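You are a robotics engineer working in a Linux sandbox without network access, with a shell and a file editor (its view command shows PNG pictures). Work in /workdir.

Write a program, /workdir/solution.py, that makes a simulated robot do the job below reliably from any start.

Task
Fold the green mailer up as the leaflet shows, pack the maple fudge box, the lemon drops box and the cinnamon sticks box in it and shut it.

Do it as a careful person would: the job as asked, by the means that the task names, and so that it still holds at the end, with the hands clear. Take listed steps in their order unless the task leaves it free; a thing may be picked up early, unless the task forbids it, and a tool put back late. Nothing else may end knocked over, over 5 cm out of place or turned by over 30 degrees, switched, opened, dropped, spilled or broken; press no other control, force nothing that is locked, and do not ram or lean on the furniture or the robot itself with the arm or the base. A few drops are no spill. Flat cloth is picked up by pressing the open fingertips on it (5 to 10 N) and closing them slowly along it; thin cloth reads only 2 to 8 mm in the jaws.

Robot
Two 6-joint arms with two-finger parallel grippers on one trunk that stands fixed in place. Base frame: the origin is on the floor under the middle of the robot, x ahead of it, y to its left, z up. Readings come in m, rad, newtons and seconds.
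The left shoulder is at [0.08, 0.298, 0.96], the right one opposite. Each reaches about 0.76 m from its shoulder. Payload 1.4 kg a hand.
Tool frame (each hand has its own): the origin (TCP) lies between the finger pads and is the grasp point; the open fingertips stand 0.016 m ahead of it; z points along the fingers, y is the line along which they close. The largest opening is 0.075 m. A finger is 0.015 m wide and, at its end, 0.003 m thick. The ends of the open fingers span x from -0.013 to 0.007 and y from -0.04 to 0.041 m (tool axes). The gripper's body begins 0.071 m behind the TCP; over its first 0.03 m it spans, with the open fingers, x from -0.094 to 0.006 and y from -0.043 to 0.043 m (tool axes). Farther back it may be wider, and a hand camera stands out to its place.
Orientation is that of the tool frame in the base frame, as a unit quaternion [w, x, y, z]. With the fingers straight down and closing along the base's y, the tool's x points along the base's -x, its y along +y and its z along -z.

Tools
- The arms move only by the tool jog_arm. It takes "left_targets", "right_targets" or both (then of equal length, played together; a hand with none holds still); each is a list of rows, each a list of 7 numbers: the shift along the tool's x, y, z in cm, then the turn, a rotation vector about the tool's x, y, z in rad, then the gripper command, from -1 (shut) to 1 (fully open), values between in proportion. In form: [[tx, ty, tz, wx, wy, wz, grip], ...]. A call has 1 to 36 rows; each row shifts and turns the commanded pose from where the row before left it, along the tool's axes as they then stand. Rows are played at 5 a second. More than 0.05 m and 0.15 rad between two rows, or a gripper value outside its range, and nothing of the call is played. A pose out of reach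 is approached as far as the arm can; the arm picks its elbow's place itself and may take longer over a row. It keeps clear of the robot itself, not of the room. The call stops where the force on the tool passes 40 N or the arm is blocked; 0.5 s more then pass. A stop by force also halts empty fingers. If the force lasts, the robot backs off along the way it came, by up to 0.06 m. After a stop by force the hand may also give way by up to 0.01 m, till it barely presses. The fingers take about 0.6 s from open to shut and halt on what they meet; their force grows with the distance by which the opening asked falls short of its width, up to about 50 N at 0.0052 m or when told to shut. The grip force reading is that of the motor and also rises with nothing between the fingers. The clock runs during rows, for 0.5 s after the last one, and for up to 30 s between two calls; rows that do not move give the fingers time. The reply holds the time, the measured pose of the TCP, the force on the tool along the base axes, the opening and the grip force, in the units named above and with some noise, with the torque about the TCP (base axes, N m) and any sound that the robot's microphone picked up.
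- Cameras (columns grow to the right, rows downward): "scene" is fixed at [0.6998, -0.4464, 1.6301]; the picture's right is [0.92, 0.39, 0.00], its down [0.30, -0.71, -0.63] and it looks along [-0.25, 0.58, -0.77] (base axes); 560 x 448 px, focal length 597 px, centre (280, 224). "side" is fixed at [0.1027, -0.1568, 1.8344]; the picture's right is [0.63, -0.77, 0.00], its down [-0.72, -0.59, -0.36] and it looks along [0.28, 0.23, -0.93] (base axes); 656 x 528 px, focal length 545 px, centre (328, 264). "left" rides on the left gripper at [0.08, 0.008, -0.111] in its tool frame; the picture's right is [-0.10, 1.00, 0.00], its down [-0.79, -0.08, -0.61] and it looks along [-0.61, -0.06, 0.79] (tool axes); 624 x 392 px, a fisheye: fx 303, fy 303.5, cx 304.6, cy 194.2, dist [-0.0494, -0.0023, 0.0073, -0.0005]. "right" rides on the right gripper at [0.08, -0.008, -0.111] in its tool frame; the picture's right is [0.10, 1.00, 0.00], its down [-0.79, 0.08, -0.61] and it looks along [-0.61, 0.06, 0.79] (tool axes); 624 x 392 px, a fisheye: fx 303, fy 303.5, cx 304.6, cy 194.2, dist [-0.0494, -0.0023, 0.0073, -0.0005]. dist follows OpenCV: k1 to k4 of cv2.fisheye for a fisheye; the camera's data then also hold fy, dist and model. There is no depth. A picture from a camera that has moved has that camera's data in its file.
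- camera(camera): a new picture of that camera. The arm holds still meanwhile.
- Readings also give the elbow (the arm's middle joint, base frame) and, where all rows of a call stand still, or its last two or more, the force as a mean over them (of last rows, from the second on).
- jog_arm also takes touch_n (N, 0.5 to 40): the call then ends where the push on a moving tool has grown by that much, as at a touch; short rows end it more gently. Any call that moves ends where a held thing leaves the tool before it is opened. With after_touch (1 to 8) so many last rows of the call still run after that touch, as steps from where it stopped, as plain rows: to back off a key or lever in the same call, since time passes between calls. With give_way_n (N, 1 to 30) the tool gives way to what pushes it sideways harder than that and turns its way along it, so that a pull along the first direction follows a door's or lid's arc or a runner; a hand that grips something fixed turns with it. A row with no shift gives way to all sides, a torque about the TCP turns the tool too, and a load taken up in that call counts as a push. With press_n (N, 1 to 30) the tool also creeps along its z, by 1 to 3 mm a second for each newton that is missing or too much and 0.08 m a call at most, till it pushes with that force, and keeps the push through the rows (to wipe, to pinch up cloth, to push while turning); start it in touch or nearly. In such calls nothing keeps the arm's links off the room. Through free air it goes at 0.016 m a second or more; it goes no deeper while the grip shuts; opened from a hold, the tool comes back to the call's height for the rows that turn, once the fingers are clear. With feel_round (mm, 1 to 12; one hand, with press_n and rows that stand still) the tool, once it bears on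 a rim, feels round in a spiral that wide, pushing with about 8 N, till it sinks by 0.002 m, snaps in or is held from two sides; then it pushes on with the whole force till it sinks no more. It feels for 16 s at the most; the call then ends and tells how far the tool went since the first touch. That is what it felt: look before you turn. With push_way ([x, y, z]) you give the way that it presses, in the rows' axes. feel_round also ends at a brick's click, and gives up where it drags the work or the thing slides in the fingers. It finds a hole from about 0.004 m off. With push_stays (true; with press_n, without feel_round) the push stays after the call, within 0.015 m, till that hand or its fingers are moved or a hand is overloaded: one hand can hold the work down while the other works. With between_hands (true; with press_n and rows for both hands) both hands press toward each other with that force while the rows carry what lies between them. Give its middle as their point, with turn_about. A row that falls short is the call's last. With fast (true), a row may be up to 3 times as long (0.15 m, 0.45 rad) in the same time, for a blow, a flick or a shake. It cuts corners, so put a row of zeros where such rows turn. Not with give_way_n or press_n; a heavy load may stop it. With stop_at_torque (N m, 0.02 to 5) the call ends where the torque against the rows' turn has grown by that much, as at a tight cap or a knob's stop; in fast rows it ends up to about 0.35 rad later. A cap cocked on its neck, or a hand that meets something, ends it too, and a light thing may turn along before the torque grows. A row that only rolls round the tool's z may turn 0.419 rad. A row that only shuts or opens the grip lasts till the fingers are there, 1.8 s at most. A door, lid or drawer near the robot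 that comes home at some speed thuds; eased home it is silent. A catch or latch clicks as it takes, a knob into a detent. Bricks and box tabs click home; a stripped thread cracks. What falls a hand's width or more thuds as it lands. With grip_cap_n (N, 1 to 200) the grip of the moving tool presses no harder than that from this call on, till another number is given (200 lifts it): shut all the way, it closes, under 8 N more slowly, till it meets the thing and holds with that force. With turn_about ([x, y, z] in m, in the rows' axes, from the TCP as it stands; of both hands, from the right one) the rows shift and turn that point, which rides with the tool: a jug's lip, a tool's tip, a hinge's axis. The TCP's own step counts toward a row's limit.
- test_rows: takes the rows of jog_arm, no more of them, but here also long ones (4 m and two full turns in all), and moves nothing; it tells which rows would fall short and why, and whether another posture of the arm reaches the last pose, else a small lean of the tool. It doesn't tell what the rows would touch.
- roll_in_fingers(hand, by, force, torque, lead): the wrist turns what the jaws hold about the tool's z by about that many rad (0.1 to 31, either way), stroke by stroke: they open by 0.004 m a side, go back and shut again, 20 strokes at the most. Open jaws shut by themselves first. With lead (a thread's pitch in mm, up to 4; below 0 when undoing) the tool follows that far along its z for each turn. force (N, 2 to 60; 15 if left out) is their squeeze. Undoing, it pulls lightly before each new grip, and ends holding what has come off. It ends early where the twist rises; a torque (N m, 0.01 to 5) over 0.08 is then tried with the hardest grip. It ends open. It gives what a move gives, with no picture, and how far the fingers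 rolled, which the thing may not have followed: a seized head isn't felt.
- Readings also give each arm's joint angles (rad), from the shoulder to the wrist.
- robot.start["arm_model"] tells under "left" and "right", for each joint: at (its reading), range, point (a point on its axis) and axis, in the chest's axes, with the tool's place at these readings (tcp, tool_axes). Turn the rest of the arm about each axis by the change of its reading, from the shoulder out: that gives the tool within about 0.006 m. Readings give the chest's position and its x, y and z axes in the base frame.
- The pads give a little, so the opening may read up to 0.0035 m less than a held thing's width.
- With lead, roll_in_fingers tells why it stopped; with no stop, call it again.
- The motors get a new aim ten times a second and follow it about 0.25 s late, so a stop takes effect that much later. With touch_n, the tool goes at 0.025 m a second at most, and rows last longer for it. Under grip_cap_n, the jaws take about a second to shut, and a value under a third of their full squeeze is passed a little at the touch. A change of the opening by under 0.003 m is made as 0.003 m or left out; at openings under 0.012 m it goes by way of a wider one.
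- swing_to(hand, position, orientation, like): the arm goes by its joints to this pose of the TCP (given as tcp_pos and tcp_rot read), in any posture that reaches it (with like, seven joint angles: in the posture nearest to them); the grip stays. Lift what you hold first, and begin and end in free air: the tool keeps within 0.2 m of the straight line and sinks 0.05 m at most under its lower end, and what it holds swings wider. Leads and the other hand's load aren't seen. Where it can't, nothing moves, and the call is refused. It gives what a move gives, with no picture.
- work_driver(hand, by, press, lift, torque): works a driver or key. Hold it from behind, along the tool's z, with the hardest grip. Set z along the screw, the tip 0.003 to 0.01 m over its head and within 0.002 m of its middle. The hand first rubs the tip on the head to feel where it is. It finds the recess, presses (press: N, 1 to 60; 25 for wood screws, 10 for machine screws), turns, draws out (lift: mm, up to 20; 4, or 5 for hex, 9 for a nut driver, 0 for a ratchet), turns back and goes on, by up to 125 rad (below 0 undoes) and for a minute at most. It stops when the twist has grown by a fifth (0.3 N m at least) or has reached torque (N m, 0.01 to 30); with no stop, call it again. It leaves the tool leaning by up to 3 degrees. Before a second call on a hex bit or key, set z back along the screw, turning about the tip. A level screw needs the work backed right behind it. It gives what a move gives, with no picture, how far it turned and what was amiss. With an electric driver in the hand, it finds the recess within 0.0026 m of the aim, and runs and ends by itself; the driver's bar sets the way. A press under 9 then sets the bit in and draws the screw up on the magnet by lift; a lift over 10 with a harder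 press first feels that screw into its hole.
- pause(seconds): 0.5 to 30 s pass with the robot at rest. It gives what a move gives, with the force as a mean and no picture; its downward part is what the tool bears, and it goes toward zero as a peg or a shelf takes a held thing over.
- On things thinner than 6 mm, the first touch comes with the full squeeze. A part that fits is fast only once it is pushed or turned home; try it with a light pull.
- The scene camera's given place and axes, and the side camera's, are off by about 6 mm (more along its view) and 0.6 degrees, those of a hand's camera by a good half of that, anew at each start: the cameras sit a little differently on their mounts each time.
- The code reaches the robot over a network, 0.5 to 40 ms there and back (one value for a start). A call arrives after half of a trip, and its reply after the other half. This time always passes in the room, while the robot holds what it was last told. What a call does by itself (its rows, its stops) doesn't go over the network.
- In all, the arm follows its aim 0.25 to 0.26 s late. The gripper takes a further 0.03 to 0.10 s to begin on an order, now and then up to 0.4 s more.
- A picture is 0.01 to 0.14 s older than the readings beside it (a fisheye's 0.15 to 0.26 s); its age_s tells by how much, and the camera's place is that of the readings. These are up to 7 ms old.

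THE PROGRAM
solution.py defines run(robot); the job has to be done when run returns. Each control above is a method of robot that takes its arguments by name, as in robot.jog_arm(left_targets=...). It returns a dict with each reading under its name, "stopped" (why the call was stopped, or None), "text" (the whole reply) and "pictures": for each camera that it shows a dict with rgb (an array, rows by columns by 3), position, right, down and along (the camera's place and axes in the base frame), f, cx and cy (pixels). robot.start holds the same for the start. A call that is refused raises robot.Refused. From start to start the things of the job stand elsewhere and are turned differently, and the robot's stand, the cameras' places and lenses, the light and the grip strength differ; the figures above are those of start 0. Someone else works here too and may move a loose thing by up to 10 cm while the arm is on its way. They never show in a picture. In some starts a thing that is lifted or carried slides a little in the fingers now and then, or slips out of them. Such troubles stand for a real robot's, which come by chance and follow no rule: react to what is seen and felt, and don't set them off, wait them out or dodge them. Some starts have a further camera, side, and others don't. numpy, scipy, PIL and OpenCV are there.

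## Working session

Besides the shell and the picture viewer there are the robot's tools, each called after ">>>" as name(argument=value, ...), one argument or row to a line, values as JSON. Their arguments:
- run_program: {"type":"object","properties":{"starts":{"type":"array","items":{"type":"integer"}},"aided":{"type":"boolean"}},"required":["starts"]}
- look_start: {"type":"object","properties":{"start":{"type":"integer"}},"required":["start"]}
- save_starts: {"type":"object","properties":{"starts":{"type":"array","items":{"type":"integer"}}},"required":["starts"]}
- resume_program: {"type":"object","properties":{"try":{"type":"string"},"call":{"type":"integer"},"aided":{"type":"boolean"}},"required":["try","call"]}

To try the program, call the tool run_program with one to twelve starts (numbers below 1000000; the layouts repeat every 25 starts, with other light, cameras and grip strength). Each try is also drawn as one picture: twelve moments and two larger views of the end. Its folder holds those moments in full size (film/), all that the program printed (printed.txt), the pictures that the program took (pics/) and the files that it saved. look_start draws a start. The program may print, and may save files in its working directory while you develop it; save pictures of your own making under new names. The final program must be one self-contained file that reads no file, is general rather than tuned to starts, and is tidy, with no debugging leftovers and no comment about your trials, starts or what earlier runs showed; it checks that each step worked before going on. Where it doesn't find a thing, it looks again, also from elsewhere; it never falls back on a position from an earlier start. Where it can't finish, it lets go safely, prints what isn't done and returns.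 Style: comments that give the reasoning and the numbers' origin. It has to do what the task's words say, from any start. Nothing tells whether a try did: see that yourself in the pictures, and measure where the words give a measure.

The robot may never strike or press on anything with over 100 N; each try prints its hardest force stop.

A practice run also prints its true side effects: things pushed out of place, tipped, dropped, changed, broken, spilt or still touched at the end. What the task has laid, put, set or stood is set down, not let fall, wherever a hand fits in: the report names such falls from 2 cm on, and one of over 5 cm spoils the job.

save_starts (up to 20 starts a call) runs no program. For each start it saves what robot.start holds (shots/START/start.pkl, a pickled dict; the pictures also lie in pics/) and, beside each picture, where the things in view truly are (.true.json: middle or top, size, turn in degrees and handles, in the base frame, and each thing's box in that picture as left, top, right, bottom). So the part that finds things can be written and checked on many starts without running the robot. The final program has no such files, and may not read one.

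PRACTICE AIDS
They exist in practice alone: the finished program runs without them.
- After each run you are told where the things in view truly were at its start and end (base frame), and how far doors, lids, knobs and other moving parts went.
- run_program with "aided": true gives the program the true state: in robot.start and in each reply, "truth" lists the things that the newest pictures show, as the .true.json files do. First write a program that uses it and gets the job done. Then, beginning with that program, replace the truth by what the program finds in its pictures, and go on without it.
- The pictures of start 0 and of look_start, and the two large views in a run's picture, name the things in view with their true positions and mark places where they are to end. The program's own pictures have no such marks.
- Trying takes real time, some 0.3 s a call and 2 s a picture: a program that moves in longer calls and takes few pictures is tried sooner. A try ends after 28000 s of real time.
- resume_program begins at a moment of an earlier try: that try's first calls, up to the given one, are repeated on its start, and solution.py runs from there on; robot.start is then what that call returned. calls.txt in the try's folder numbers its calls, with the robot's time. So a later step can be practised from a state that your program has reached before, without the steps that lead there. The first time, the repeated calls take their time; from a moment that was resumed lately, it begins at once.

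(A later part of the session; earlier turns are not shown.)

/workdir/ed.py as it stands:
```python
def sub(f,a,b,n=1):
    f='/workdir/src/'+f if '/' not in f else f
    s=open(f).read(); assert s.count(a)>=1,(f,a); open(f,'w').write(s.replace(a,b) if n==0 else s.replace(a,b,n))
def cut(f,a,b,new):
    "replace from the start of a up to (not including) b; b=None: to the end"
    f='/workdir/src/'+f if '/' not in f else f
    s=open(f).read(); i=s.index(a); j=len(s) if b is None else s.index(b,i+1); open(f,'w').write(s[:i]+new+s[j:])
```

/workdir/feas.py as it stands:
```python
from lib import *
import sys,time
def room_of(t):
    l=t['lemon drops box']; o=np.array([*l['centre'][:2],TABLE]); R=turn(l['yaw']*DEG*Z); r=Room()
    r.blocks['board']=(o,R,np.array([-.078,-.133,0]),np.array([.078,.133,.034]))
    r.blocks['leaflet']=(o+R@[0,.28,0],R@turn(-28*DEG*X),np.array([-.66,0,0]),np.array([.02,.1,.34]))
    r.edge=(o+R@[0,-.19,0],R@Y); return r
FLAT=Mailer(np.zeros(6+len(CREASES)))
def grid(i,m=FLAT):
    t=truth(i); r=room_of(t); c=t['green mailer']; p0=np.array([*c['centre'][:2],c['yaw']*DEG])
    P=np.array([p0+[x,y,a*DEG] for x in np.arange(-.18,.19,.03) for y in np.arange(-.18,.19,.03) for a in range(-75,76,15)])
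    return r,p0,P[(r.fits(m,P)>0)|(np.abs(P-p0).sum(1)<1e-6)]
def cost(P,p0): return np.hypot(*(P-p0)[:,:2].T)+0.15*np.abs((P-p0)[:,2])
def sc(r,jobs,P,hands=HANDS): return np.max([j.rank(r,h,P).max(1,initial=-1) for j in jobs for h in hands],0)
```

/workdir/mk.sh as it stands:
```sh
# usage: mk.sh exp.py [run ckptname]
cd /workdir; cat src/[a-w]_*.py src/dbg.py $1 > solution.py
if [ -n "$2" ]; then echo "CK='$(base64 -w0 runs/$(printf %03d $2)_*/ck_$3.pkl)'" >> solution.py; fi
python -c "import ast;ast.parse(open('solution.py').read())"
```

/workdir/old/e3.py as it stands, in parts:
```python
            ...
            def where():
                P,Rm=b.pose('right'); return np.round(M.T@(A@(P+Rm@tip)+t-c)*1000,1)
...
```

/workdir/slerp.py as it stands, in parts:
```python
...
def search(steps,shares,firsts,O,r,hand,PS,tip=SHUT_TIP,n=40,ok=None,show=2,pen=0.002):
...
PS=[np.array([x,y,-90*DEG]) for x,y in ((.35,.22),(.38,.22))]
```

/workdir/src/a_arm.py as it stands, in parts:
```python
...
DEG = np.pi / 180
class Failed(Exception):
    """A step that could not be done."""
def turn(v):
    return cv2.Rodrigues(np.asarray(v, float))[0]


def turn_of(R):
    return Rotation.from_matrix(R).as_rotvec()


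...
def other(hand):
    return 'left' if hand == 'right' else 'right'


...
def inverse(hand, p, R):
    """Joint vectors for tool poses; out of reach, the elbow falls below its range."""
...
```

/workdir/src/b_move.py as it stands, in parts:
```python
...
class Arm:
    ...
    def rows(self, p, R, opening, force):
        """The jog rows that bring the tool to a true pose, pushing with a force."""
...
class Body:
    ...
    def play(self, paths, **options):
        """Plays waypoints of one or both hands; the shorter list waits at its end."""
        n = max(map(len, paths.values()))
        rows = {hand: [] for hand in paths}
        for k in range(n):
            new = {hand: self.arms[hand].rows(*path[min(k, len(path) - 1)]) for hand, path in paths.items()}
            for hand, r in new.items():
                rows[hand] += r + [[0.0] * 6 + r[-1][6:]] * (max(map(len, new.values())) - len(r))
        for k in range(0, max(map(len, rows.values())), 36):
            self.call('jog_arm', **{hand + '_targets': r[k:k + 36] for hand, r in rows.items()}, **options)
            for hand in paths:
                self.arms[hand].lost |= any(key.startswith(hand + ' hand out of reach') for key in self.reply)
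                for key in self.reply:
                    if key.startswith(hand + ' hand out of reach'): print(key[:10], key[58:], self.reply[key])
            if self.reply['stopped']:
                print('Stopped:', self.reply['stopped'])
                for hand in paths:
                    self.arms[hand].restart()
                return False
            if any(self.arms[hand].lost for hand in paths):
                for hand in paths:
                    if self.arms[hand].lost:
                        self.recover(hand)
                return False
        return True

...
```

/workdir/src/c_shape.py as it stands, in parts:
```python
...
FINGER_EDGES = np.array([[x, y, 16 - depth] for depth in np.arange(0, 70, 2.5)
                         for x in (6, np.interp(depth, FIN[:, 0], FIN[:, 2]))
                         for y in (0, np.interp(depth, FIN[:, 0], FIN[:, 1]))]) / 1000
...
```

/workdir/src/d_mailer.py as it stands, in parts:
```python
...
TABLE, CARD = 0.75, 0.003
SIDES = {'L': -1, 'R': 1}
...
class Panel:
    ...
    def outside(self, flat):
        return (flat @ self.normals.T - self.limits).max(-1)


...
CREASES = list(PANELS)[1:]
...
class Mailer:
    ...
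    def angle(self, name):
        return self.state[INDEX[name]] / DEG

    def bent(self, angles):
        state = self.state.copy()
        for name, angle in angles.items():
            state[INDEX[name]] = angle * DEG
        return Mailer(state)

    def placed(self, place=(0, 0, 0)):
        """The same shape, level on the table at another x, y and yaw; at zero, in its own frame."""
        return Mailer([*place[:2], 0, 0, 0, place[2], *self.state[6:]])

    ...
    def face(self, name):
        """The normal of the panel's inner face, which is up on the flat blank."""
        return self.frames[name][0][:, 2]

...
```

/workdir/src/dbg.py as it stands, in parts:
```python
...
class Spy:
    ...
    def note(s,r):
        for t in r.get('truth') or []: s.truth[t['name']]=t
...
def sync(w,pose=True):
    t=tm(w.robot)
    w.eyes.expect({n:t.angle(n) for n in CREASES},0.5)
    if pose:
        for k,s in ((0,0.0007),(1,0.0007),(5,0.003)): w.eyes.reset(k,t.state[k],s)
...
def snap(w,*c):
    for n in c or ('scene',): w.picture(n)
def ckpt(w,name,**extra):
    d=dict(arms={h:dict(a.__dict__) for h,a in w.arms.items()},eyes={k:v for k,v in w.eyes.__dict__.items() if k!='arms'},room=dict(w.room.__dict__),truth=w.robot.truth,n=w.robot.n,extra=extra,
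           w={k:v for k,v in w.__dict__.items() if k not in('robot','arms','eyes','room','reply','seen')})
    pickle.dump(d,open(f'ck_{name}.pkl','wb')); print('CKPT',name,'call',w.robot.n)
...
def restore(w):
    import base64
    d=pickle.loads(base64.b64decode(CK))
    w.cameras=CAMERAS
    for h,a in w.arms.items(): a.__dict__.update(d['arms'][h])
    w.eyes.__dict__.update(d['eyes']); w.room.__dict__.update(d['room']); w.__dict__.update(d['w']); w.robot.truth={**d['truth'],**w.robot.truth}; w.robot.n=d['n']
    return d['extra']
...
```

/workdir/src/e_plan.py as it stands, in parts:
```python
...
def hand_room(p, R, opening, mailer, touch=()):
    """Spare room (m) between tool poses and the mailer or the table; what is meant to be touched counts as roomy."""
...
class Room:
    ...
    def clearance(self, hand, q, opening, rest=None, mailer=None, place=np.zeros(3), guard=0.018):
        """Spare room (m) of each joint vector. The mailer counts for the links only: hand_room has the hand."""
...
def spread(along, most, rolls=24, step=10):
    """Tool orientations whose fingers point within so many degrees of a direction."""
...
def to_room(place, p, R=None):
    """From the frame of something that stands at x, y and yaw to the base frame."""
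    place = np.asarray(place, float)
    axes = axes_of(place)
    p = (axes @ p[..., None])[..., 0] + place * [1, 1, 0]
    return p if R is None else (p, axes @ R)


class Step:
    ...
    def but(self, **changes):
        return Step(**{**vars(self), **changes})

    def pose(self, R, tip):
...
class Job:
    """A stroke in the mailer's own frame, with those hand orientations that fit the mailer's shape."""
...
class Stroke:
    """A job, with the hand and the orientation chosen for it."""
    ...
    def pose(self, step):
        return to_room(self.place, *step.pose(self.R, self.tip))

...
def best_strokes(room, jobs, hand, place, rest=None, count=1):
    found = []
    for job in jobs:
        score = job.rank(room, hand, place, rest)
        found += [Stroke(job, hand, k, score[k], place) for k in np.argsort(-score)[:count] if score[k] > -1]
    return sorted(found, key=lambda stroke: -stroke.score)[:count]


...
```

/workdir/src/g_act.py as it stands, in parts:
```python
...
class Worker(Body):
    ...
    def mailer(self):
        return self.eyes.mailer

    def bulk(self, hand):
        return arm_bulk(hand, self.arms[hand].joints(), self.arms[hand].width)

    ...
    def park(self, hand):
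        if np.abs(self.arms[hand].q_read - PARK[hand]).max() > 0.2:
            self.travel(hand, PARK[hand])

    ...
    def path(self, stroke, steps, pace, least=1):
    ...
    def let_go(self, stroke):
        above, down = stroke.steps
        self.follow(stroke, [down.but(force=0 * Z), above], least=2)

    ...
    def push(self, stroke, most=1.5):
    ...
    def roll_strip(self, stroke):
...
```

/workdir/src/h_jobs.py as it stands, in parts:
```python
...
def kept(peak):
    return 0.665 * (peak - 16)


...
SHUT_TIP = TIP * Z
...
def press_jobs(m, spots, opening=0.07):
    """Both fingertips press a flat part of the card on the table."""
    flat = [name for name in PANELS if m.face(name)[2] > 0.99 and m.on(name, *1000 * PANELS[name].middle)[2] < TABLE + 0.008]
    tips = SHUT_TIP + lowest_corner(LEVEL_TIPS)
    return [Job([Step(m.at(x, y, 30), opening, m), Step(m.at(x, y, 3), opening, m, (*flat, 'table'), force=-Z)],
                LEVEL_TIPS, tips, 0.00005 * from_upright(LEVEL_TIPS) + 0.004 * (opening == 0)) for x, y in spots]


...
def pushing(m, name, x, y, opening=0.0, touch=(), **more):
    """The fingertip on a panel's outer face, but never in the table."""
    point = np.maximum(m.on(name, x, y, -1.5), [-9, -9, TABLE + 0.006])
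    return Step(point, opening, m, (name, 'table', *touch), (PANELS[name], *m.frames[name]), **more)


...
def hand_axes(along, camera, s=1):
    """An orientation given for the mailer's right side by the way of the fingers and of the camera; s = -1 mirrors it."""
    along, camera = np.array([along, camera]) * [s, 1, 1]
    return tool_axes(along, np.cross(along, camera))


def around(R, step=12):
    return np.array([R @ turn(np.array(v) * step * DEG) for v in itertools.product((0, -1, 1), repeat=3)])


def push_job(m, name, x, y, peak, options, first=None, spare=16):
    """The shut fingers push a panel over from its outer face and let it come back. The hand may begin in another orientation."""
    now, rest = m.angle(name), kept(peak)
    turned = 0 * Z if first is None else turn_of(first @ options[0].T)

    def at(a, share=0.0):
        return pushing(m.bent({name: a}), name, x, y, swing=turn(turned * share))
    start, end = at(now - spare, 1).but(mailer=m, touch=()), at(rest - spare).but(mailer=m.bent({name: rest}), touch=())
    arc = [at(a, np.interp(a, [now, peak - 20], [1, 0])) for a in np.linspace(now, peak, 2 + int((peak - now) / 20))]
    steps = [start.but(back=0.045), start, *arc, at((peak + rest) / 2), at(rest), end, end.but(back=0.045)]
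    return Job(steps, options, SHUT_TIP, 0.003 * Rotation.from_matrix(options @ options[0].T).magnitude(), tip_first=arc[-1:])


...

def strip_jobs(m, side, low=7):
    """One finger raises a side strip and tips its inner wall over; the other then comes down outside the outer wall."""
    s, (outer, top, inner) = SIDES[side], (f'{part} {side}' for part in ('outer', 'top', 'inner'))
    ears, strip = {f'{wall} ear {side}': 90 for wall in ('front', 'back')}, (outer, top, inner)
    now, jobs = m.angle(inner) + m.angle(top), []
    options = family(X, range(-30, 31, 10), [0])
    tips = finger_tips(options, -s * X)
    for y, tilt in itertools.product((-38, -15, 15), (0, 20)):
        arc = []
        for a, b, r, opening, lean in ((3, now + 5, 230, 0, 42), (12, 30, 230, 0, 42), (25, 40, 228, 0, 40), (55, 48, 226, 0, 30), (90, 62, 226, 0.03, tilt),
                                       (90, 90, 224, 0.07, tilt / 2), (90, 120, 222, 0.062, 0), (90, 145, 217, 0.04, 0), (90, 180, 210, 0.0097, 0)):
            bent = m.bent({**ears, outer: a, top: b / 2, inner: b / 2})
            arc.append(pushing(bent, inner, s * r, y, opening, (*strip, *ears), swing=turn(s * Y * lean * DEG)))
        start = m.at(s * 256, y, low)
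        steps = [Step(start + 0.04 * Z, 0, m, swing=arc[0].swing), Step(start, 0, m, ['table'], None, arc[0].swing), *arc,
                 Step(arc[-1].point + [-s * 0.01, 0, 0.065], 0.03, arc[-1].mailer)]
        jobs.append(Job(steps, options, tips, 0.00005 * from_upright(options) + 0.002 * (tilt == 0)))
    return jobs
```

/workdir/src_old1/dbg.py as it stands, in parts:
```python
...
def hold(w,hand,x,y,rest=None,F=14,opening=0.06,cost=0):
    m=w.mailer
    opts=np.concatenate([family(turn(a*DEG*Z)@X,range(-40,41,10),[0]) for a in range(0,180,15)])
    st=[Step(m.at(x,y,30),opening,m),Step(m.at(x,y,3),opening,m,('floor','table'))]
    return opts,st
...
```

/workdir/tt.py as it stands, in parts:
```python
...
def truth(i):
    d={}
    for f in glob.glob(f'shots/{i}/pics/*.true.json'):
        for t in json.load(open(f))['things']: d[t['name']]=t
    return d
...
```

```bash
cd /workdir && cat > t1.py <<'E'
from slerp import *
r=room_of(truth(8)); PS=[np.array([x,y,a*DEG]) for x,y,a in ((.345,.216,-93),(.36,.225,-88))]
base={'front':92,'back':91,'lid':-31,'inner L':10,'inner R':8,**{f'{w} ear {s}':-38 for w in('front','back') for s in 'LR'}}
m=FLAT.bent(base); O=spread(-Z,65,24,10); print(len(O))
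for name,hand in (('back ear L','left'),('back ear R','right')):
  for y,op,x in ((80,0,135),(80,0.06,135),(92,0.06,135)):
   for side in (1,-1) if op else (0,):
    s=SIDES[name[-1]]; t=time.time()
    at=lambda a:pushing(m.bent({name:a}),name,s*x,y,op)
    start=at(-56).but(mailer=m,touch=())
    steps=[start.but(back=0.04),start]+[at(a) for a in(-38,0,40,80,115,145)]
    print(name,hand,y,op,side)
    OO=O[O[:,1,1]*side>=-0.2]
    search(steps,[0,0,0,0.1,0.4,0.7,1,1],[0,0,0,0,0,0,0,1],OO,r,hand,PS,tip=SHUT_TIP+side*Y,n=25)
E
python t1.py
```

```text
2856
back ear L left 80 0 0
  ends 1.7 11.0
   [2 9 2 -2 14 13 9 3] start z [0.64 0.04 -0.77] x [0.13 -0.99 0.06] end z [0.48 0.6 -0.64] x [0.8 -0.6 0.03] 47
   [2 9 2 -2 9 14 14 8] start z [0.64 0.04 -0.77] x [0.13 -0.99 0.06] end z [0.48 0.6 -0.64] x [0.67 -0.72 -0.17] 39
back ear L left 80 0.06 1
  ends -5.6 12.1
   [-4 -4 -6 -6 -5 14 4 8] start z [0.75 -0.17 -0.64] x [-0.31 -0.94 -0.11] end z [0.33 0.69 -0.64] x [0.28 -0.72 -0.63] 57
   [-4 -4 -6 -7 -6 -1 14 1] start z [0.75 -0.17 -0.64] x [-0.31 -0.94 -0.11] end z [0.41 0.5 -0.77] x [0.01 -0.84 -0.54] 44
back ear L left 80 0.06 -1
  ends 9.7 7.9
   [15 10 14 9 7 7 8 8] start z [0.49 -0.1 -0.87] x [0.8 -0.34 0.49] end z [-0.08 0.64 -0.77] x [0.12 -0.76 -0.64] 88
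   [8 4 5 4 4 4 13 4] start z [0.49 0.08 -0.87] x [0.82 -0.38 0.43] end z [-0.16 0.47 -0.87] x [0.36 -0.79 -0.5] 69
back ear L left 92 0.06 1
  ends -2.5 12.9
   [-2 -7 -7 4 2 2 11 10] start z [0.33 0.69 -0.64] x [-0.44 -0.49 -0.75] end z [0.41 0.5 -0.77] x [-0.22 -0.76 -0.61] 24
   [-2 -7 -7 3 2 1 8 9] start z [0.33 0.69 -0.64] x [-0.44 -0.49 -0.75] end z [0.18 0.47 -0.87] x [-0.32 -0.81 -0.5] 25
back ear L left 92 0.06 -1
  ends 9.7 11.0
   [11 8 9 14 10 12 14 11] start z [0.64 0.04 -0.77] x [0.76 -0.12 0.63] end z [0.01 0.5 -0.87] x [0.4 -0.79 -0.45] 83
   [14 7 14 7 14 8 14 11] start z [0.49 -0.1 -0.87] x [0.8 -0.34 0.49] end z [0.01 0.5 -0.87] x [0.4 -0.79 -0.45] 69
back ear R right 80 0 0
  ends 5.4 10.7
   [6 10 5 8 10 13 11 7] start z [-0.77 0 -0.64] x [-0.07 -0.99 0.09] end z [-0.48 0.6 -0.64] x [-0.48 -0.79 -0.38] 39
   [6 10 5 9 14 14 14 8] start z [-0.77 0 -0.64] x [-0.07 -0.99 0.09] end z [-0.48 0.6 -0.64] x [-0.65 -0.73 -0.2] 41
back ear R right 80 0.06 1
  ends 11.1 6.7
   [14 11 12 7 6 7 5 7] start z [-0.49 -0.08 -0.87] x [-0.79 -0.38 0.48] end z [0.09 0.64 -0.77] x [-0.08 -0.76 -0.64] 88
   [15 5 5 3 4 8 5 7] start z [-0.49 -0.08 -0.87] x [-0.67 -0.61 0.43] end z [0.09 0.64 -0.77] x [-0.08 -0.76 -0.64] 77
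back ear R right 80 0.06 -1
  ends 11.5 12.0
   [2 0 -5 -5 6 14 14 4] start z [-0.86 0.07 -0.5] x [-0.1 -0.99 0.02] end z [-0.67 0.55 -0.5] x [-0.49 -0.83 -0.27] 30
   [2 0 -5 -5 9 14 13 4] start z [-0.86 0.07 -0.5] x [-0.1 -0.99 0.02] end z [-0.67 0.55 -0.5] x [-0.32 -0.82 -0.48] 34
back ear R right 92 0.06 1
  ends 12.1 10.2
   [15 9 9 9 11 10 11 10] start z [-0.63 -0.13 -0.77] x [-0.58 -0.58 0.57] end z [0.26 0.59 -0.77] x [-0.27 -0.72 -0.64] 81
   [14 12 15 14 13 9 11 10] start z [-0.63 -0.13 -0.77] x [-0.69 -0.36 0.63] end z [0.26 0.59 -0.77] x [-0.27 -0.72 -0.64] 88
back ear R right 92 0.06 -1
  ends 8.4 12.2
   [-5 -6 -7 -6 -7 14 14 9] start z [-0.34 -0.05 -0.94] x [-0.1 -0.99 0.09] end z [-0.48 0.6 -0.64] x [-0.48 -0.79 -0.38] 43
   [-3 -7 -8 3 0 0 9 11] start z [-0.33 0.69 -0.64] x [0.47 -0.47 -0.75] end z [-0.4 0.5 -0.77] x [0.26 -0.74 -0.62] 23
```

```bash
cd /workdir && python - <<'E'
from ed import *
cut('h_jobs.py','def push_job(','def strip_jobs','''def push_job(m, name, x, y, peak, last, first=None, spare=16, opening=0.0):
    """A fingertip pushes a panel over from its outer face and lets it come back, while the hand turns from one orientation to another."""
    now, rest, first = m.angle(name), kept(peak), last if first is None else first
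    options, turned = around(last), turn_of(first @ last.T)

    def at(a, share=0.0):
        return pushing(m.bent({name: a}), name, x, y, opening, swing=turn(turned * share))
    start, end = at(now - spare, 1).but(mailer=m, touch=()), at(rest - spare, 0.3).but(mailer=m.bent({name: rest}), touch=())
    arc = [at(a, np.interp(a, [now, now + 0.2 * (peak - now), peak - 25], [1, 0.9, 0])) for a in np.linspace(now, peak, 2 + int((peak - now) / 20))]
    steps = [start.but(back=0.045), start, *arc, at((peak + rest) / 2), at(rest, 0.2), end, end.but(back=0.045)]
    tip = SHUT_TIP - np.sign(first[:, 1] @ m.face(name)) * Y
    return Job(steps, options, tip, 0.003 * Rotation.from_matrix(options @ last.T).magnitude(), tip_first=arc[-1:])


def front_jobs(m, peak):
    return [push_job(m, 'front', s * 68, -112, peak, hand_axes([-0.12, 0.2, -0.97], X, s)) for s in SIDES.values()]


def ear_jobs(m, name, peak):
    """An ear is pushed low down, where the push has little lever to bend its wall back."""
    s = SIDES[name[-1]]
    if name.startswith('front'):
        return [push_job(m, name, s * 135, -90, peak, hand_axes([-0.58, -0.1, -0.81], way * X, s), hand_axes([-0.25, -0.05, -0.97], way * X, s), 20)
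                for way in (1, -1)]
    # the wing hangs over a back ear: one finger of the open hand reaches in under it
    return [push_job(m, name, s * 135, 92, peak, hand_axes([0.1, 0.55, -0.82], [-0.33, -0.76, -0.55], s),
                     hand_axes([-0.58, -0.03, -0.81], [-0.75, -0.33, 0.56], s), 20, 0.06)]


''')
sub('b_move.py',"            if self.reply['stopped']:\n                print('Stopped:', self.reply['stopped'])\n","""            for hand in paths:
                a = self.arms[hand]; e = np.linalg.norm(a.sent[0] - a.pose_read[0]); dq = inverse(hand, *a.sent) - a.q_read
                if k + 36 >= len(rows[hand]) and (e > 0.075 or self.reply['stopped']): print('  lag', hand, round(e * 1000), dq.round(2))
            if self.reply['stopped']:
                print('Stopped:', self.reply['stopped'][:70])
""")
E
cat >> src/dbg.py <<'E'
def held(w,H,S):
    if H is not None: w.let_go(H)
    w.park(S[1].hand); w.park(S[0].hand); w.hold(S[1]); w.note('hold',S[1],S[1].steps[1]); sync(w); return S
def saveH(H): return (H.hand,H.R,H.tip,H.shift,H.place,H.steps[1].point)
def loadH(w,d):
    m=w.mailer.placed(); job=press_jobs(m.bent({n:0 for n in CREASES}),[d[5][:2]*1000])[0]; H=Stroke(job,d[0],0,0.01,d[4]); H.R,H.tip,H.shift=d[1:4]; return H
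def solo(w,jobs,hand):
    S=best_strokes(w.room,jobs,hand,w.mailer.place,w.bulk(other(hand)))
    if not S: raise Failed(f'no stroke {[len(j.options) for j in jobs]}')
    S=S[0]; print('solo',round(S.score*1000,1),[len(j.options) for j in jobs],S.hand,S.R[:,2].round(2),S.R[:,0].round(2)); return S
E
cat > src/e26.py <<'E'
def main(w):
    ex=restore(w); H=loadH(w,('right',*ex['H']))
    for wall in('back','front'):
        w.push(solo(w,ear_jobs(w.mailer.placed(),wall+' ear L',142),'left')); sync(w); snap(w)
    ckpt(w,'earsL',H=saveH(H))
    S=solo(w,strip_jobs(w.mailer.placed(),'L'),'left'); w.roll_strip(S); snap(w,'scene','left'); ckpt(w,'shutL',H=saveH(H))
E
sh mk.sh src/e26.py 41 walls
cat > t1.py <<'E'
from slerp import *
r=room_of(truth(8)); PS=[np.array([x,y,a*DEG]) for x,y,a in ((.345,.216,-93),(.36,.225,-88))]
base={'front':92,'back':91,'lid':-31,'inner L':10,'inner R':8,**{f'{w} ear {s}':-38 for w in('front','back') for s in 'LR'}}
m=FLAT.bent(base)
for name,hand in (('back ear L','left'),('back ear R','right'),('front ear L','left'),('front ear R','right')):
    J=ear_jobs(m,name,142); print(name,[len(j.options) for j in J],[[round(s.score*1000,1) for s in best_strokes(r,[j],hand,P)] for j in J for P in PS])
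m=m.bent({f'{w} ear {s}':84 for w in('front','back') for s in 'LR'})
for sd,hand in (('L','left'),('R','right')):
    J=strip_jobs(m,sd); print(sd,[len(j.options) for j in J],[[round(s.score*1000,1) for s in best_strokes(r,[j],hand,P)] for j in J for P in PS])
E
python t1.py
```

```text
back ear L [3] [[np.float64(7.1)], [np.float64(7.1)]]
back ear R [5] [[np.float64(0.9)], [np.float64(7.1)]]
front ear L [18, 15] [[np.float64(4.5)], [np.float64(4.5)], [np.float64(7.2)], [np.float64(6.1)]]
front ear R [18, 16] [[np.float64(7.3)], [np.float64(7.3)], [], []]
L [2, 2, 3, 3, 3, 3] [[], [np.float64(-0.7)], [], [np.float64(1.3)], [np.float64(3.8)], [np.float64(9.0)], [np.float64(5.8)], [np.float64(11.0)], [np.float64(5.0)], [np.float64(5.0)], [np.float64(7.0)], [np.float64(7.0)]]
R [2, 2, 3, 3, 3, 3] [[], [], [], [np.float64(1.3)], [], [np.float64(4.1)], [np.float64(11.1)], [np.float64(10.6)], [np.float64(5.0)], [np.float64(-0.8)], [np.float64(7.0)], [np.float64(7.0)]]
```

>>> resume_program(
  try="041_start8",
  call=252,
  aided=true,
)

```text
start 8: the program ran to its end; ended at 465 s after 67 calls; force stops 0; side effects: gift mailer right inner is still touched; picture: runs/042_start8/film.png
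truly, at the start (base frame, m): green mailer middle [0.401, 0.186, 0.751], turned -44.0 degrees; maple fudge box middle [0.581, -0.098, 0.774], turned -45.0 degrees; green mailer inside top [0.404, 0.189, 0.753], turned -44.0 degrees; lemon drops box middle [0.643, -0.035, 0.774], turned -45.0 degrees; cinnamon sticks box middle [0.706, 0.027, 0.774], turned -45.0 degrees; green mailer left outer wall middle [0.308, 0.275, 0.751], turned to -0.0 degrees (shut 90.0, open 0.0); green mailer left front ear middle [0.255, 0.2, 0.751], turned to -0.0 degrees (shut 90.0, open 0.0); green mailer left wall top middle [0.279, 0.302, 0.751], turned to 0.0 degrees (shut 90.0, open 0.0); green mailer left inner wall middle [0.252, 0.328, 0.751], turned to 0.0 degrees (shut 90.0, open 0.0); green mailer left back ear middle [0.38, 0.331, 0.751], turned to 0.0 degrees (shut 90.0, open 0.0); green mailer front wall middle [0.338, 0.12, 0.751], turned to 0.0 degrees (shut 90.0, open 0.0); green mailer back wall middle [0.465, 0.253, 0.751], turned to -0.0 degrees (shut 90.0, open 0.0); green mailer right front ear middle [0.422, 0.041, 0.751], turned to -0.0 degrees (shut 90.0, open 0.0); green mailer left lid wing middle [0.448, 0.393, 0.751], turned to 0.0 degrees (shut 90.0, open 0.0); green mailer right outer wall middle [0.495, 0.097, 0.751], turned to -0.0 degrees (shut 90.0, open 0.0); green mailer lid middle [0.527, 0.318, 0.751], turned to -0.0 degrees (shut 90.0, open 0.0)
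truly, at the end (base frame, m): green mailer middle [0.358, 0.212, 0.753], turned -98.0 degrees; maple fudge box middle [0.581, -0.098, 0.774], turned -45.0 degrees; green mailer inside top [0.362, 0.211, 0.754], turned -98.0 degrees; lemon drops box middle [0.643, -0.035, 0.774], turned -45.0 degrees; cinnamon sticks box middle [0.706, 0.027, 0.774], turned -45.0 degrees; green mailer right inner wall middle [0.331, 0.007, 0.751], turned to 5.4 degrees (shut 90.0, open 0.0); green mailer right wall top middle [0.336, 0.045, 0.752], turned to -4.3 degrees (shut 90.0, open 0.0); green mailer left front ear middle [0.318, 0.333, 0.786], turned to -7.9 degrees (shut 90.0, open 0.0); green mailer right outer wall middle [0.341, 0.084, 0.753], turned to -1.5 degrees (shut 90.0, open 0.0); green mailer left outer wall middle [0.375, 0.339, 0.752], turned to 0.3 degrees (shut 90.0, open 0.0); green mailer left wall top middle [0.381, 0.378, 0.752], turned to 1.1 degrees (shut 90.0, open 0.0); green mailer right back ear middle [0.421, 0.093, 0.784], turned to -38.6 degrees (shut 90.0, open 0.0); green mailer left back ear middle [0.409, 0.301, 0.79], turned to 79.0 degrees (shut 90.0, open 0.0); green mailer left inner wall middle [0.386, 0.415, 0.76], turned to 13.5 degrees (shut 90.0, open 0.0); green mailer right front ear middle [0.276, 0.112, 0.789], turned to -36.9 degrees (shut 90.0, open 0.0); green mailer front wall middle [0.306, 0.219, 0.788], turned to 95.6 degrees (shut 90.0, open 0.0)
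truly, parts that move: green mailer left outer wall turns from 90 (shut) to 0 (open) degrees: -0 at the start, -4.5 to 2.2 on the way, 0.3 at the end; green mailer left front ear turns from 90 (shut) to 0 (open) degrees: -0 at the start, -74.2 to 5.3 on the way, -7.9 at the end; green mailer left wall top turns from 90 (shut) to 0 (open) degrees: 0 at the start, -1.4 to 1.3 on the way, 1.1 at the end; green mailer left inner wall turns from 90 (shut) to 0 (open) degrees: 0 at the start, 0 to 13.5 on the way, 13.5 at the end; green mailer left back ear turns from 90 (shut) to 0 (open) degrees: 0 at the start, -71 to 138.8 on the way, 79 at the end; green mailer front wall turns from 90 (shut) to 0 (open) degrees: 0 at the start, 0 to 161.6 on the way, 95.6 at the end; green mailer back wall turns from 90 (shut) to 0 (open) degrees: -0 at the start, -0 to 92.8 on the way, 79.9 at the end; green mailer right front ear turns from 90 (shut) to 0 (open) degrees: -0 at the start, -74.2 to -0 on the way, -36.9 at the end
solo 6.5 [2] left [-0.1 0.55 -0.83] [0.33 -0.76 -0.55]
262 arc0: off [0 0 -2] w 60.2 F [-2 4 -2] Ft [9 -19 5] front~94 back~90 lid~-31 feL=-37 beL=-35 innerL=13 feR=-37 beR=-39 wingR~-5 topR=-5 innerR=5 
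263 arc1: off [1 1 3] w 60.5 F [-3 7 -2] Ft [10 -20 5] beL=-22 
264 arc2: off [1 2 2] w 60.5 F [-3 6 -3] Ft [11 -21 5] back~92 beL=-6 
265 arc3: off [0 0 2] w 60.5 F [-3 4 -2] Ft [8 -17 4] beL=16 
266 arc4: off [-3 3 0] w 60.5 F [-3 4 -1] Ft [6 -16 4] beL=30 
267 arc5: off [-5 4 -1] w 60.5 F [-2 4 -1] Ft [5 -16 4] back~94 beL=43 
268 arc6: off [-11 8 2] w 60.2 F [-3 4 -1] Ft [5 -16 4] back~96 beL=50 outerL=-4 outerR=2 
269 arc7: off [-18 13 5] rot [2 3 2] w 60.2 F [-4 4 0] Ft [5 -16 4] back~95 beL=61 moved [0 -2 1] 
271 arc8: off [6 -8 -6] w 60.2 F [-2 4 -1] Ft [1 -14 7] back~92 lid~-33 beL=110 outerL=0 moved [0 -4 1] 
272 arc9: off [5 -13 -8] rot [-3 -1 -1] w 60.2 F [-2 4 -1] Ft [-1 -14 9] beL=124 moved [0 -4 1] 
273 arc10: off [3 -9 -6] w 60.2 F [0 -5 2] Ft [-3 -13 10] back=90 beL=139 moved [0 -4 1] 
281 peak3: off [-2 0 1] w 60.2 F [1 0 -3] Ft [-5 -14 10] back=77 beL=134 outerR=-2 moved [0 -4 1] 
284 away: off [-5 3 1] w 60.2 F [1 0 -3] Ft [4 -17 3] beL=79 moved [0 -4 1] 
solo 6.5 [18, 12] left [0.4 -0.11 -0.91] [0.92 0.05 0.39]
293 arc0: off [-2 2 0] F [2 -3 0] Ft [-3 -15 8]  
295 arc1: off [2 -3 1] F [3 -4 1] Ft [-3 -13 7] feL=-22 
296 arc2: off [2 -1 2] F [3 -3 1] Ft [-2 -12 5] feL=-6 
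298 arc3: off [0 -3 0] F [3 -5 0] Ft [0 -12 5] front=103 feL=3 
300 arc4: off [-3 -6 1] F [1 -5 2] Ft [3 -10 3] front=118 feL=5 
302 arc5: off [-1 -6 0] F [-1 -8 3] Ft [3 -7 2] front=131 outerL=-3 moved [1 5 -2] 
303 arc6: off [2 3 2] F [1 -7 3] Ft [3 -8 2] back~79 feL=3 outerR=0 moved [3 14 -5] 
304 arc7: off [2 2 2] F [-1 -5 3] Ft [2 -7 1] front=135 feL=-2 outerL=0 moved [3 15 -5] 
305 arc8: off [4 6 3] F [-2 -1 5] Ft [3 -11 2] front=138 feL=-9 moved [3 15 -5] 
307 arc9: off [3 6 0] F [-3 3 -1] Ft [3 -14 5] front=130 moved [3 15 -5] 
315 peak3: off [-2 -3 0] F [1 1 -1] Ft [1 -13 5] front=117 feL=-0 moved [3 15 -5] 
318 away: off [-6 4 1] F [0 0 -2] Ft [1 -14 5] front=96 feL=-8 outerR=-2 moved [3 17 -6] 
CKPT earsL call 319
FAILED no stroke [2, 2, 5, 5, 5, 5]
```

```bash
cd /workdir
cat > t1.py <<'E'
from slerp import *
r=room_of(truth(8)); PS=[np.array([x,y,a*DEG]) for x,y,a in ((.345,.216,-93),(.36,.225,-88))]
base={'front':92,'back':91,'lid':-31,'inner L':10,'inner R':8,**{f'{w} ear {s}':-38 for w in('front','back') for s in 'LR'}}
m=FLAT.bent(base); O=spread(-Z,60,24,10); print(len(O))
for name,hand,sy in (('back ear L','left',1),('back ear R','right',1),('front ear L','left',-1),('front ear R','right',-1)):
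  for y,op,x in ((66,0,135),(66,0.06,135)):
   for side in (1,-1) if op else (0,):
    s=SIDES[name[-1]]; t=time.time()
    if sy>0 and (op==0 or side!=s): continue
    at=lambda a:pushing(m.bent({name:a}),name,s*x,y*sy,op)
    start=at(-56).but(mailer=m,touch=())
    steps=[start.but(back=0.04),start]+[at(a) for a in(-38,0,30,60,90,115,142)]
    print(name,hand,y,op,side)
    OO=O[O[:,1,1]*side*sy>=-0.2]
    search(steps,[0,0,0,0.1,0.3,0.5,0.75,1,1],[0,0,0,1,1,1,1,1,1],OO,r,hand,PS,tip=SHUT_TIP+side*Y,n=40)
E
python t1.py
```

```text
2856
back ear L left 66 0.06 -1
  ends 2.5 -3.6
   [11 1 1 -2 -4 -5 -4 -5 -4] start z [0.49 -0.1 -0.87] x [0.8 -0.34 0.49] end z [0.49 0.08 -0.87] x [0.82 -0.38 0.43] 10
   [-5 -1 0 -4 -4 -5 -5 -5 -4] start z [0.34 0.05 -0.94] x [0.88 -0.37 0.3] end z [0.49 0.08 -0.87] x [0.82 -0.38 0.43] 10
back ear R right 66 0.06 1
  ends -0.5 0.9
   [13 -1 -1 -2 -4 -5 -5 -5 -5] start z [-0.49 -0.08 -0.87] x [-0.79 -0.38 0.48] end z [-0.49 -0.08 -0.87] x [-0.79 -0.38 0.48] 0
   [1 -1 1 -1 -4 -5 -5 -5 -5] start z [-0.34 -0.05 -0.94] x [-0.86 -0.39 0.33] end z [-0.49 -0.08 -0.87] x [-0.79 -0.38 0.48] 10
front ear L left 66 0 0
  ends 11.6 0.8
   [6 4 11 1 0 1 0 1 2] start z [0.17 0.03 -0.98] x [0.97 0.15 0.17] end z [0.32 -0.12 -0.94] x [0.88 0.42 0.24] 20
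   [10 1 12 1 0 0 0 0 1] start z [0.49 -0.1 -0.87] x [0.87 0.18 0.47] end z [0.49 -0.1 -0.87] x [0.87 0.18 0.47] 0
front ear L left 66 0.06 1
  ends 11.6 0.7
   [8 8 14 5 4 3 2 1 1] start z [0.33 0.38 -0.87] x [0.94 -0.17 0.29] end z [0.69 0.33 -0.64] x [0.41 -0.91 -0.03] 60
   [12 10 14 5 4 2 1 1 1] start z [0.44 0.24 -0.87] x [0.9 -0.16 0.41] end z [0.69 0.33 -0.64] x [0.41 -0.91 -0.03] 62
front ear L left 66 0.06 -1
  ends 11.2 -8.7
   [10 -3 -1 -4 -4 -4 -4 -4 -9] start z [0.69 0.33 -0.64] x [-0.47 -0.47 -0.75] end z [0.69 0.33 -0.64] x [-0.47 -0.47 -0.75] 0
   [2 5 4 0 -3 -3 -3 -4 -9] start z [0.6 0.48 -0.64] x [-0.5 -0.4 -0.77] end z [0.69 0.33 -0.64] x [-0.47 -0.47 -0.75] 11
front ear R right 66 0 0
  ends 8.4 0.2
   [5 -3 -1 -1 -2 0 0 -1 -3] start z [-0.47 -0.43 -0.77] x [0.42 0.65 -0.63] end z [-0.69 -0.33 -0.64] x [0.13 0.82 -0.56] 25
   [12 -2 -2 0 0 0 -1 -1 -3] start z [-0.44 -0.24 -0.87] x [0.8 0.34 -0.5] end z [-0.69 -0.33 -0.64] x [0.13 0.82 -0.56] 50
front ear R right 66 0.06 1
  ends 11.3 -4.0
   [1 -2 -1 0 0 0 1 0 -4] start z [-0.6 -0.48 -0.64] x [0.12 0.74 -0.66] end z [-0.82 -0.27 -0.5] x [0.06 0.83 -0.55] 21
   [10 -3 13 2 1 1 0 0 -4] start z [-0.77 0 -0.64] x [0.59 0.4 -0.7] end z [-0.82 -0.27 -0.5] x [0.06 0.83 -0.55] 41
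front ear R right 66 0.06 -1
  ends -1.2 0.1
   [-2 -5 -3 4 4 3 0 -4 -4] start z [-0.43 0.26 -0.87] x [-0.74 -0.65 0.17] end z [-0.69 0.33 -0.64] x [-0.64 -0.69 0.33] 20
   [-2 -5 -3 4 4 3 1 0 -5] start z [-0.43 0.26 -0.87] x [-0.74 -0.65 0.17] end z [-0.6 0.48 -0.64] x [-0.72 -0.67 0.17] 21
```

```bash
cd /workdir && cat >> slerp.py <<'E'
def contact(step,R,tip,bias=0.1):
    "height (m) above the table at which the finger bears on the panel"
    p,R=step.pose(R,tip); panel,axes,origin=step.against; best=np.full(len(p),-9.0); h=np.zeros(len(p))
    for side in (1,-1) if step.opening<0.01 else (tip[...,1,None,None],):
        pts=p[...,None,:]+(FINGER_EDGES+step.opening/2*Y)*(X+side*Y+Z)@np.swapaxes(R,-1,-2); f=(pts-origin)@axes
        v=np.where(panel.outside(f)<0.001,f[...,2]+bias*(pts[...,2]-TABLE),-9); k=v.argmax(1); n=np.arange(len(p))
        h=np.where(v[n,k]>best,pts[n,k,2]-TABLE,h); best=np.maximum(best,v[n,k])
    return np.where(best<-1,0.06,h)
def score(step,O,tips,r,hand,PS,first=False):
    p,R=step.pose(O,tips); s=np.minimum(hand_room(p,R,step.opening,step.mailer,step.touch),0.02)
    if first: s=np.minimum(s,0.012-0.5*(contact(step,O,tips)-first))
    for P in PS:
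        k=np.flatnonzero(s>-0.004)
        if len(k): s[k]=np.minimum(s[k],r.clearance(hand,inverse(hand,*to_room(P,p[k],R[k])),step.opening,None,step.mailer,P,0.022))
    return s
def dp(steps,firsts,O,r,hand,PS,tip=SHUT_TIP,most=25,pen=0.003):
    "best orientation per step, at most `most` degrees apart"
    T=np.broadcast_to(tip,(len(O),3)); S=[np.minimum(score(s,O,T,r,hand,PS,f),0.011) for s,f in zip(steps,firsts)]
    Q=Rotation.from_matrix(O).as_quat().astype(np.float32); back=[]; idx=[np.flatnonzero(s>-0.004) for s in S]
    print('  per step',[round(s.max()*1000) for s in S])
    if min(map(len,idx))==0: return
    c=lambda s:(0.011-s)**2/0.004
    tot=c(S[0][idx[0]])
    for i in range(1,len(S)):
        d=2*np.arccos(np.clip(np.abs(Q[idx[i]]@Q[idx[i-1]].T),0,1)); t=tot+pen*(d+d*d*2)+1.0*(d>most*DEG)
        back.append(t.argmin(1)); tot=t.min(1)+c(S[i][idx[i]])
    k=tot.argmin(); path=[k]; print('  cost',round(tot[k]*1000,1))
    for b in back[::-1]: path.append(b[path[-1]])
    out=[]
    for i,k in enumerate(path[::-1]):
        j=idx[i][k]; out.append(O[j]); print('   ',round(S[i][j]*1000),'z',O[j][:,2].round(2),'x',O[j][:,0].round(2))
    return out
E
cat > t1.py <<'E'
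from slerp import *
r=room_of(truth(8)); PS=[np.array([x,y,a*DEG]) for x,y,a in ((.345,.216,-93),(.36,.225,-88))]
base={'front':92,'back':91,'lid':-31,'inner L':10,'inner R':8,**{f'{w} ear {s}':-38 for w in('front','back') for s in 'LR'}}
m=FLAT.bent(base); O=spread(-Z,60,24,10); print(len(O))
for name,hand,sy in (('back ear L','left',1),('back ear R','right',1),('front ear L','left',-1),('front ear R','right',-1)):
  for y,op,x in ((66,0,135),(66,0.05,135)):
   for side in (1,-1) if op else (0,):
    s=SIDES[name[-1]]; t=time.time()
    if sy>0 and (op==0 or side!=s): continue
    at=lambda a:pushing(m.bent({name:a}),name,s*x,y*sy,op,('floor','outer '+name[-1]))
    start=at(-56).but(mailer=m,touch=('floor','outer '+name[-1],'table'))
    steps=[start.but(back=0.04),start]+[at(a) for a in(-38,0,30,60,90,120,155)]
    print(name,hand,y,op,side)
    OO=O[O[:,1,1]*side*sy>=-0.4]
    search(steps,[0,0,0,0.1,0.3,0.5,0.7,0.9,1],[0,0,0,.018,.018,.018,.03,.025,.018],OO,r,hand,PS,tip=SHUT_TIP+side*Y,n=40)
E
python t1.py
```

```text
2856
back ear L left 66 0.05 -1
  ends 7.5 5.8
   [6 0 2 2 3 0 -1 -1 -1] start z [0.49 0.08 -0.87] x [0.87 -0.13 0.48] end z [0.44 0.24 -0.87] x [0.86 -0.41 0.32] 20
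   [8 3 2 -1 -1 0 -1 -1 -1] start z [0.49 0.08 -0.87] x [0.82 -0.38 0.43] end z [0.44 0.24 -0.87] x [0.86 -0.41 0.32] 10
back ear R right 66 0.05 1
  ends 3.1 4.0
   [7 4 3 -2 -3 -3 -1 -1 -5] start z [-0.49 0.1 -0.87] x [-0.7 -0.64 0.32] end z [-0.43 0.26 -0.87] x [-0.74 -0.65 0.17] 10
   [4 1 1 -3 -1 -4 -1 -1 -5] start z [-0.49 0.1 -0.87] x [-0.54 -0.82 0.21] end z [-0.43 0.26 -0.87] x [-0.74 -0.65 0.17] 16
front ear L left 66 0 0
  ends 11.6 4.0
   [10 1 12 4 8 3 4 1 2] start z [0.49 -0.1 -0.87] x [0.87 0.18 0.47] end z [0.43 -0.26 -0.87] x [0.9 0.2 0.38] 10
   [10 1 12 4 9 7 2 8 1] start z [0.49 -0.1 -0.87] x [0.87 0.18 0.47] end z [0.49 -0.1 -0.87] x [0.7 0.64 0.32] 30
front ear L left 66 0.05 1
  ends 12.9 5.0
   [3 3 14 14 14 10 7 3 2] start z [0.27 0.21 -0.94] x [0.96 -0.14 0.24] end z [0.69 0.33 -0.64] x [0.55 -0.82 0.17] 52
   [3 3 14 14 14 12 8 3 1] start z [0.27 0.21 -0.94] x [0.96 -0.14 0.24] end z [0.48 0.6 -0.64] x [0.87 -0.45 0.23] 35
front ear L left 66 0.05 -1
  ends 13.8 -0.3
   [10 -1 3 -2 -1 0 -2 -5 -3] start z [0.69 0.33 -0.64] x [-0.31 -0.67 -0.68] end z [0.69 0.33 -0.64] x [-0.47 -0.47 -0.75] 15
   [12 5 3 -6 -2 1 -2 -5 -3] start z [0.75 0.17 -0.64] x [-0.47 -0.55 -0.69] end z [0.69 0.33 -0.64] x [-0.47 -0.47 -0.75] 11
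front ear R right 66 0 0
  ends 8.4 4.8
   [2 -5 1 2 12 7 1 -2 -3] start z [-0.17 -0.03 -0.98] x [-0.36 -0.93 0.09] end z [-0.64 0.05 -0.77] x [-0.47 -0.81 0.34] 33
   [2 -5 1 2 12 8 2 0 0] start z [-0.17 -0.03 -0.98] x [-0.36 -0.93 0.09] end z [-0.6 0.22 -0.77] x [-0.53 -0.83 0.18] 34
front ear R right 66 0.05 1
  ends 14.2 2.4
   [12 3 10 10 13 12 14 10 2] start z [-0.77 0 -0.64] x [0.64 0.15 -0.76] end z [-0.86 -0.1 -0.5] x [0 0.98 -0.2] 73
   [11 9 9 7 9 8 14 10 2] start z [-0.75 0.17 -0.64] x [0.65 -0.03 -0.76] end z [-0.86 -0.1 -0.5] x [0 0.98 -0.2] 84
front ear R right 66 0.05 -1
  ends -0.4 5.4
   [-2 -3 -3 -1 12 2 1 6 -3] start z [-0.32 0.12 -0.94] x [-0.36 -0.93 0] end z [-0.69 0.33 -0.64] x [-0.39 -0.92 -0.06] 30
   [-3 -2 -3 14 14 10 1 0 -1] start z [-0.32 0.12 -0.94] x [-0.58 -0.81 0.09] end z [-0.52 0.37 -0.77] x [-0.73 -0.66 0.17] 25
```

```bash
cd /workdir && cat > t1.py <<'E'
from slerp import *
r=room_of(truth(8)); PS=[np.array([x,y,a*DEG]) for x,y,a in ((.345,.216,-93),(.36,.225,-88))]
base={'front':92,'back':91,'lid':-31,'inner L':10,'inner R':8,**{f'{w} ear {s}':-38 for w in('front','back') for s in 'LR'}}
m=FLAT.bent(base); O=spread(-Z,60,24,10); print(len(O))
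for name,hand,sy in (('back ear L','left',1),('back ear R','right',1),('front ear L','left',-1),('front ear R','right',-1)):
  for y,op,x in ((67,0,133),(67,0.05,133)):
   for side in (1,-1) if op else (0,):
    s=SIDES[name[-1]]; t=time.time()
    if sy>0 and (op==0 or side!=s): continue
    if sy<0 and side==-1: continue
    at=lambda a:pushing(m.bent({name:a}),name,s*x,y*sy,op,('floor','outer '+name[-1]))
    start=at(-60).but(mailer=m,touch=('floor','outer '+name[-1],'table'))
    steps=[start.but(back=0.04),start]+[at(a) for a in(-38,0,30,60,90,120,150)]
    print(name,hand,y,op,side)
    dp(steps,[0,0,0,.02,.02,.02,.03,.03,.02],O,r,hand,PS,tip=SHUT_TIP+side*Y,most=30)
E
python t1.py
```

```text
2856
back ear L left 67 0.05 -1
  per step [11, 11, 11, 11, 11, 11, 11, 6, 4]
  cost 71.6
    11 z [0.49 -0.1 -0.87] x [0.8 -0.34 0.49]
    3 z [0.49 0.08 -0.87] x [0.71 -0.61 0.35]
    8 z [0.49 -0.1 -0.87] x [0.8 -0.34 0.49]
    11 z [0.49 -0.1 -0.87] x [0.86 -0.08 0.5]
    11 z [0.49 -0.1 -0.87] x [0.86 -0.08 0.5]
    10 z [0.49 -0.1 -0.87] x [0.86 -0.08 0.5]
    11 z [0.49 -0.1 -0.87] x [0.86 -0.08 0.5]
    4 z [0.49 -0.1 -0.87] x [0.8 -0.34 0.49]
    -1 z [0.44 0.24 -0.87] x [0.86 -0.41 0.32]
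back ear R right 67 0.05 1
  per step [11, 5, 8, 8, 11, 11, 11, 11, 6]
  cost 156.3
    11 z [-0.49 -0.08 -0.87] x [-0.67 -0.61 0.43]
    5 z [-0.49 0.1 -0.87] x [-0.7 -0.64 0.32]
    8 z [-0.49 -0.08 -0.87] x [-0.79 -0.38 0.48]
    7 z [-0.44 -0.24 -0.87] x [-0.8 -0.34 0.5]
    4 z [-0.27 -0.21 -0.94] x [-0.73 -0.59 0.34]
    -1 z [-0.32 0.12 -0.94] x [-0.58 -0.81 0.09]
    6 z [-0.16 0.47 -0.87] x [-0.4 -0.83 -0.38]
    -2 z [0.09 0.64 -0.77] x [-0.08 -0.76 -0.64]
    1 z [0.09 0.64 -0.77] x [0.18 -0.77 -0.61]
front ear L left 67 0 0
  per step [11, 11, 11, 11, 11, 11, 11, 11, 7]
  cost 14.5
    11 z [-0.17 -0.03 -0.98] x [0.98 -0.11 -0.17]
    7 z [-0.17 -0.03 -0.98] x [0.98 -0.11 -0.17]
    11 z [-0.11 0.14 -0.98] x [0.99 -0.1 -0.12]
    11 z [0.12 0.32 -0.94] x [0.99 -0.12 0.09]
    11 z [0.27 0.21 -0.94] x [0.95 0.12 0.3]
    11 z [0.34 0.05 -0.94] x [0.93 0.14 0.34]
    11 z [0.32 -0.12 -0.94] x [0.94 0.17 0.3]
    11 z [0.43 -0.26 -0.87] x [0.85 0.44 0.29]
    7 z [0.43 -0.26 -0.87] x [0.85 0.44 0.29]
front ear L left 67 0.05 1
  per step [11, 11, 11, 11, 11, 11, 11, 11, 11]
  cost 9.2
    11 z [0.44 0.24 -0.87] x [0.88 0.09 0.47]
    11 z [0.44 0.24 -0.87] x [0.88 0.09 0.47]
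    11 z [0.44 0.24 -0.87] x [0.9 -0.16 0.41]
    11 z [0.44 0.24 -0.87] x [0.86 -0.41 0.32]
    11 z [0.53 0.37 -0.77] x [0.74 -0.64 0.21]
    11 z [0.6 0.48 -0.64] x [0.62 -0.78 0]
    11 z [0.6 0.48 -0.64] x [0.62 -0.78 0]
    11 z [0.79 0.35 -0.5] x [0.41 -0.91 -0.01]
    9 z [0.85 0.19 -0.5] x [0.18 -0.98 -0.06]
front ear R right 67 0 0
  per step [11, 10, 11, 11, 11, 11, 11, 11, 6]
  cost 34.4
    11 z [0 0 -1] x [0.99 -0.11 0]
    10 z [0 0 -1] x [0.99 -0.11 0]
    11 z [0 0 -1] x [0.99 -0.11 0]
    11 z [-0.31 0.39 -0.87] x [0.93 -0.04 -0.35]
    8 z [-0.6 0.48 -0.64] x [0.66 -0.15 -0.73]
    6 z [-0.69 0.33 -0.64] x [0.49 -0.44 -0.75]
    10 z [-0.6 0.48 -0.64] x [0.15 -0.72 -0.68]
    7 z [-0.69 0.33 -0.64] x [-0.03 -0.9 -0.43]
    6 z [-0.75 0.17 -0.64] x [-0.15 -0.99 -0.09]
front ear R right 67 0.05 1
  per step [11, 11, 11, 11, 11, 11, 11, 11, 3]
  cost 31.2
    11 z [-0.75 0.17 -0.64] x [0.65 -0.03 -0.76]
    9 z [-0.75 0.17 -0.64] x [0.65 -0.03 -0.76]
    11 z [-0.75 0.17 -0.64] x [0.66 0.22 -0.71]
    11 z [-0.75 0.17 -0.64] x [0.64 0.46 -0.62]
    11 z [-0.86 0.07 -0.5] x [0.42 0.66 -0.63]
    11 z [-0.86 -0.1 -0.5] x [0.25 0.77 -0.59]
    11 z [-0.86 -0.1 -0.5] x [0.13 0.9 -0.41]
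    10 z [-0.86 -0.1 -0.5] x [0.13 0.9 -0.41]
    1 z [-0.86 -0.1 -0.5] x [0 0.98 -0.2]
```

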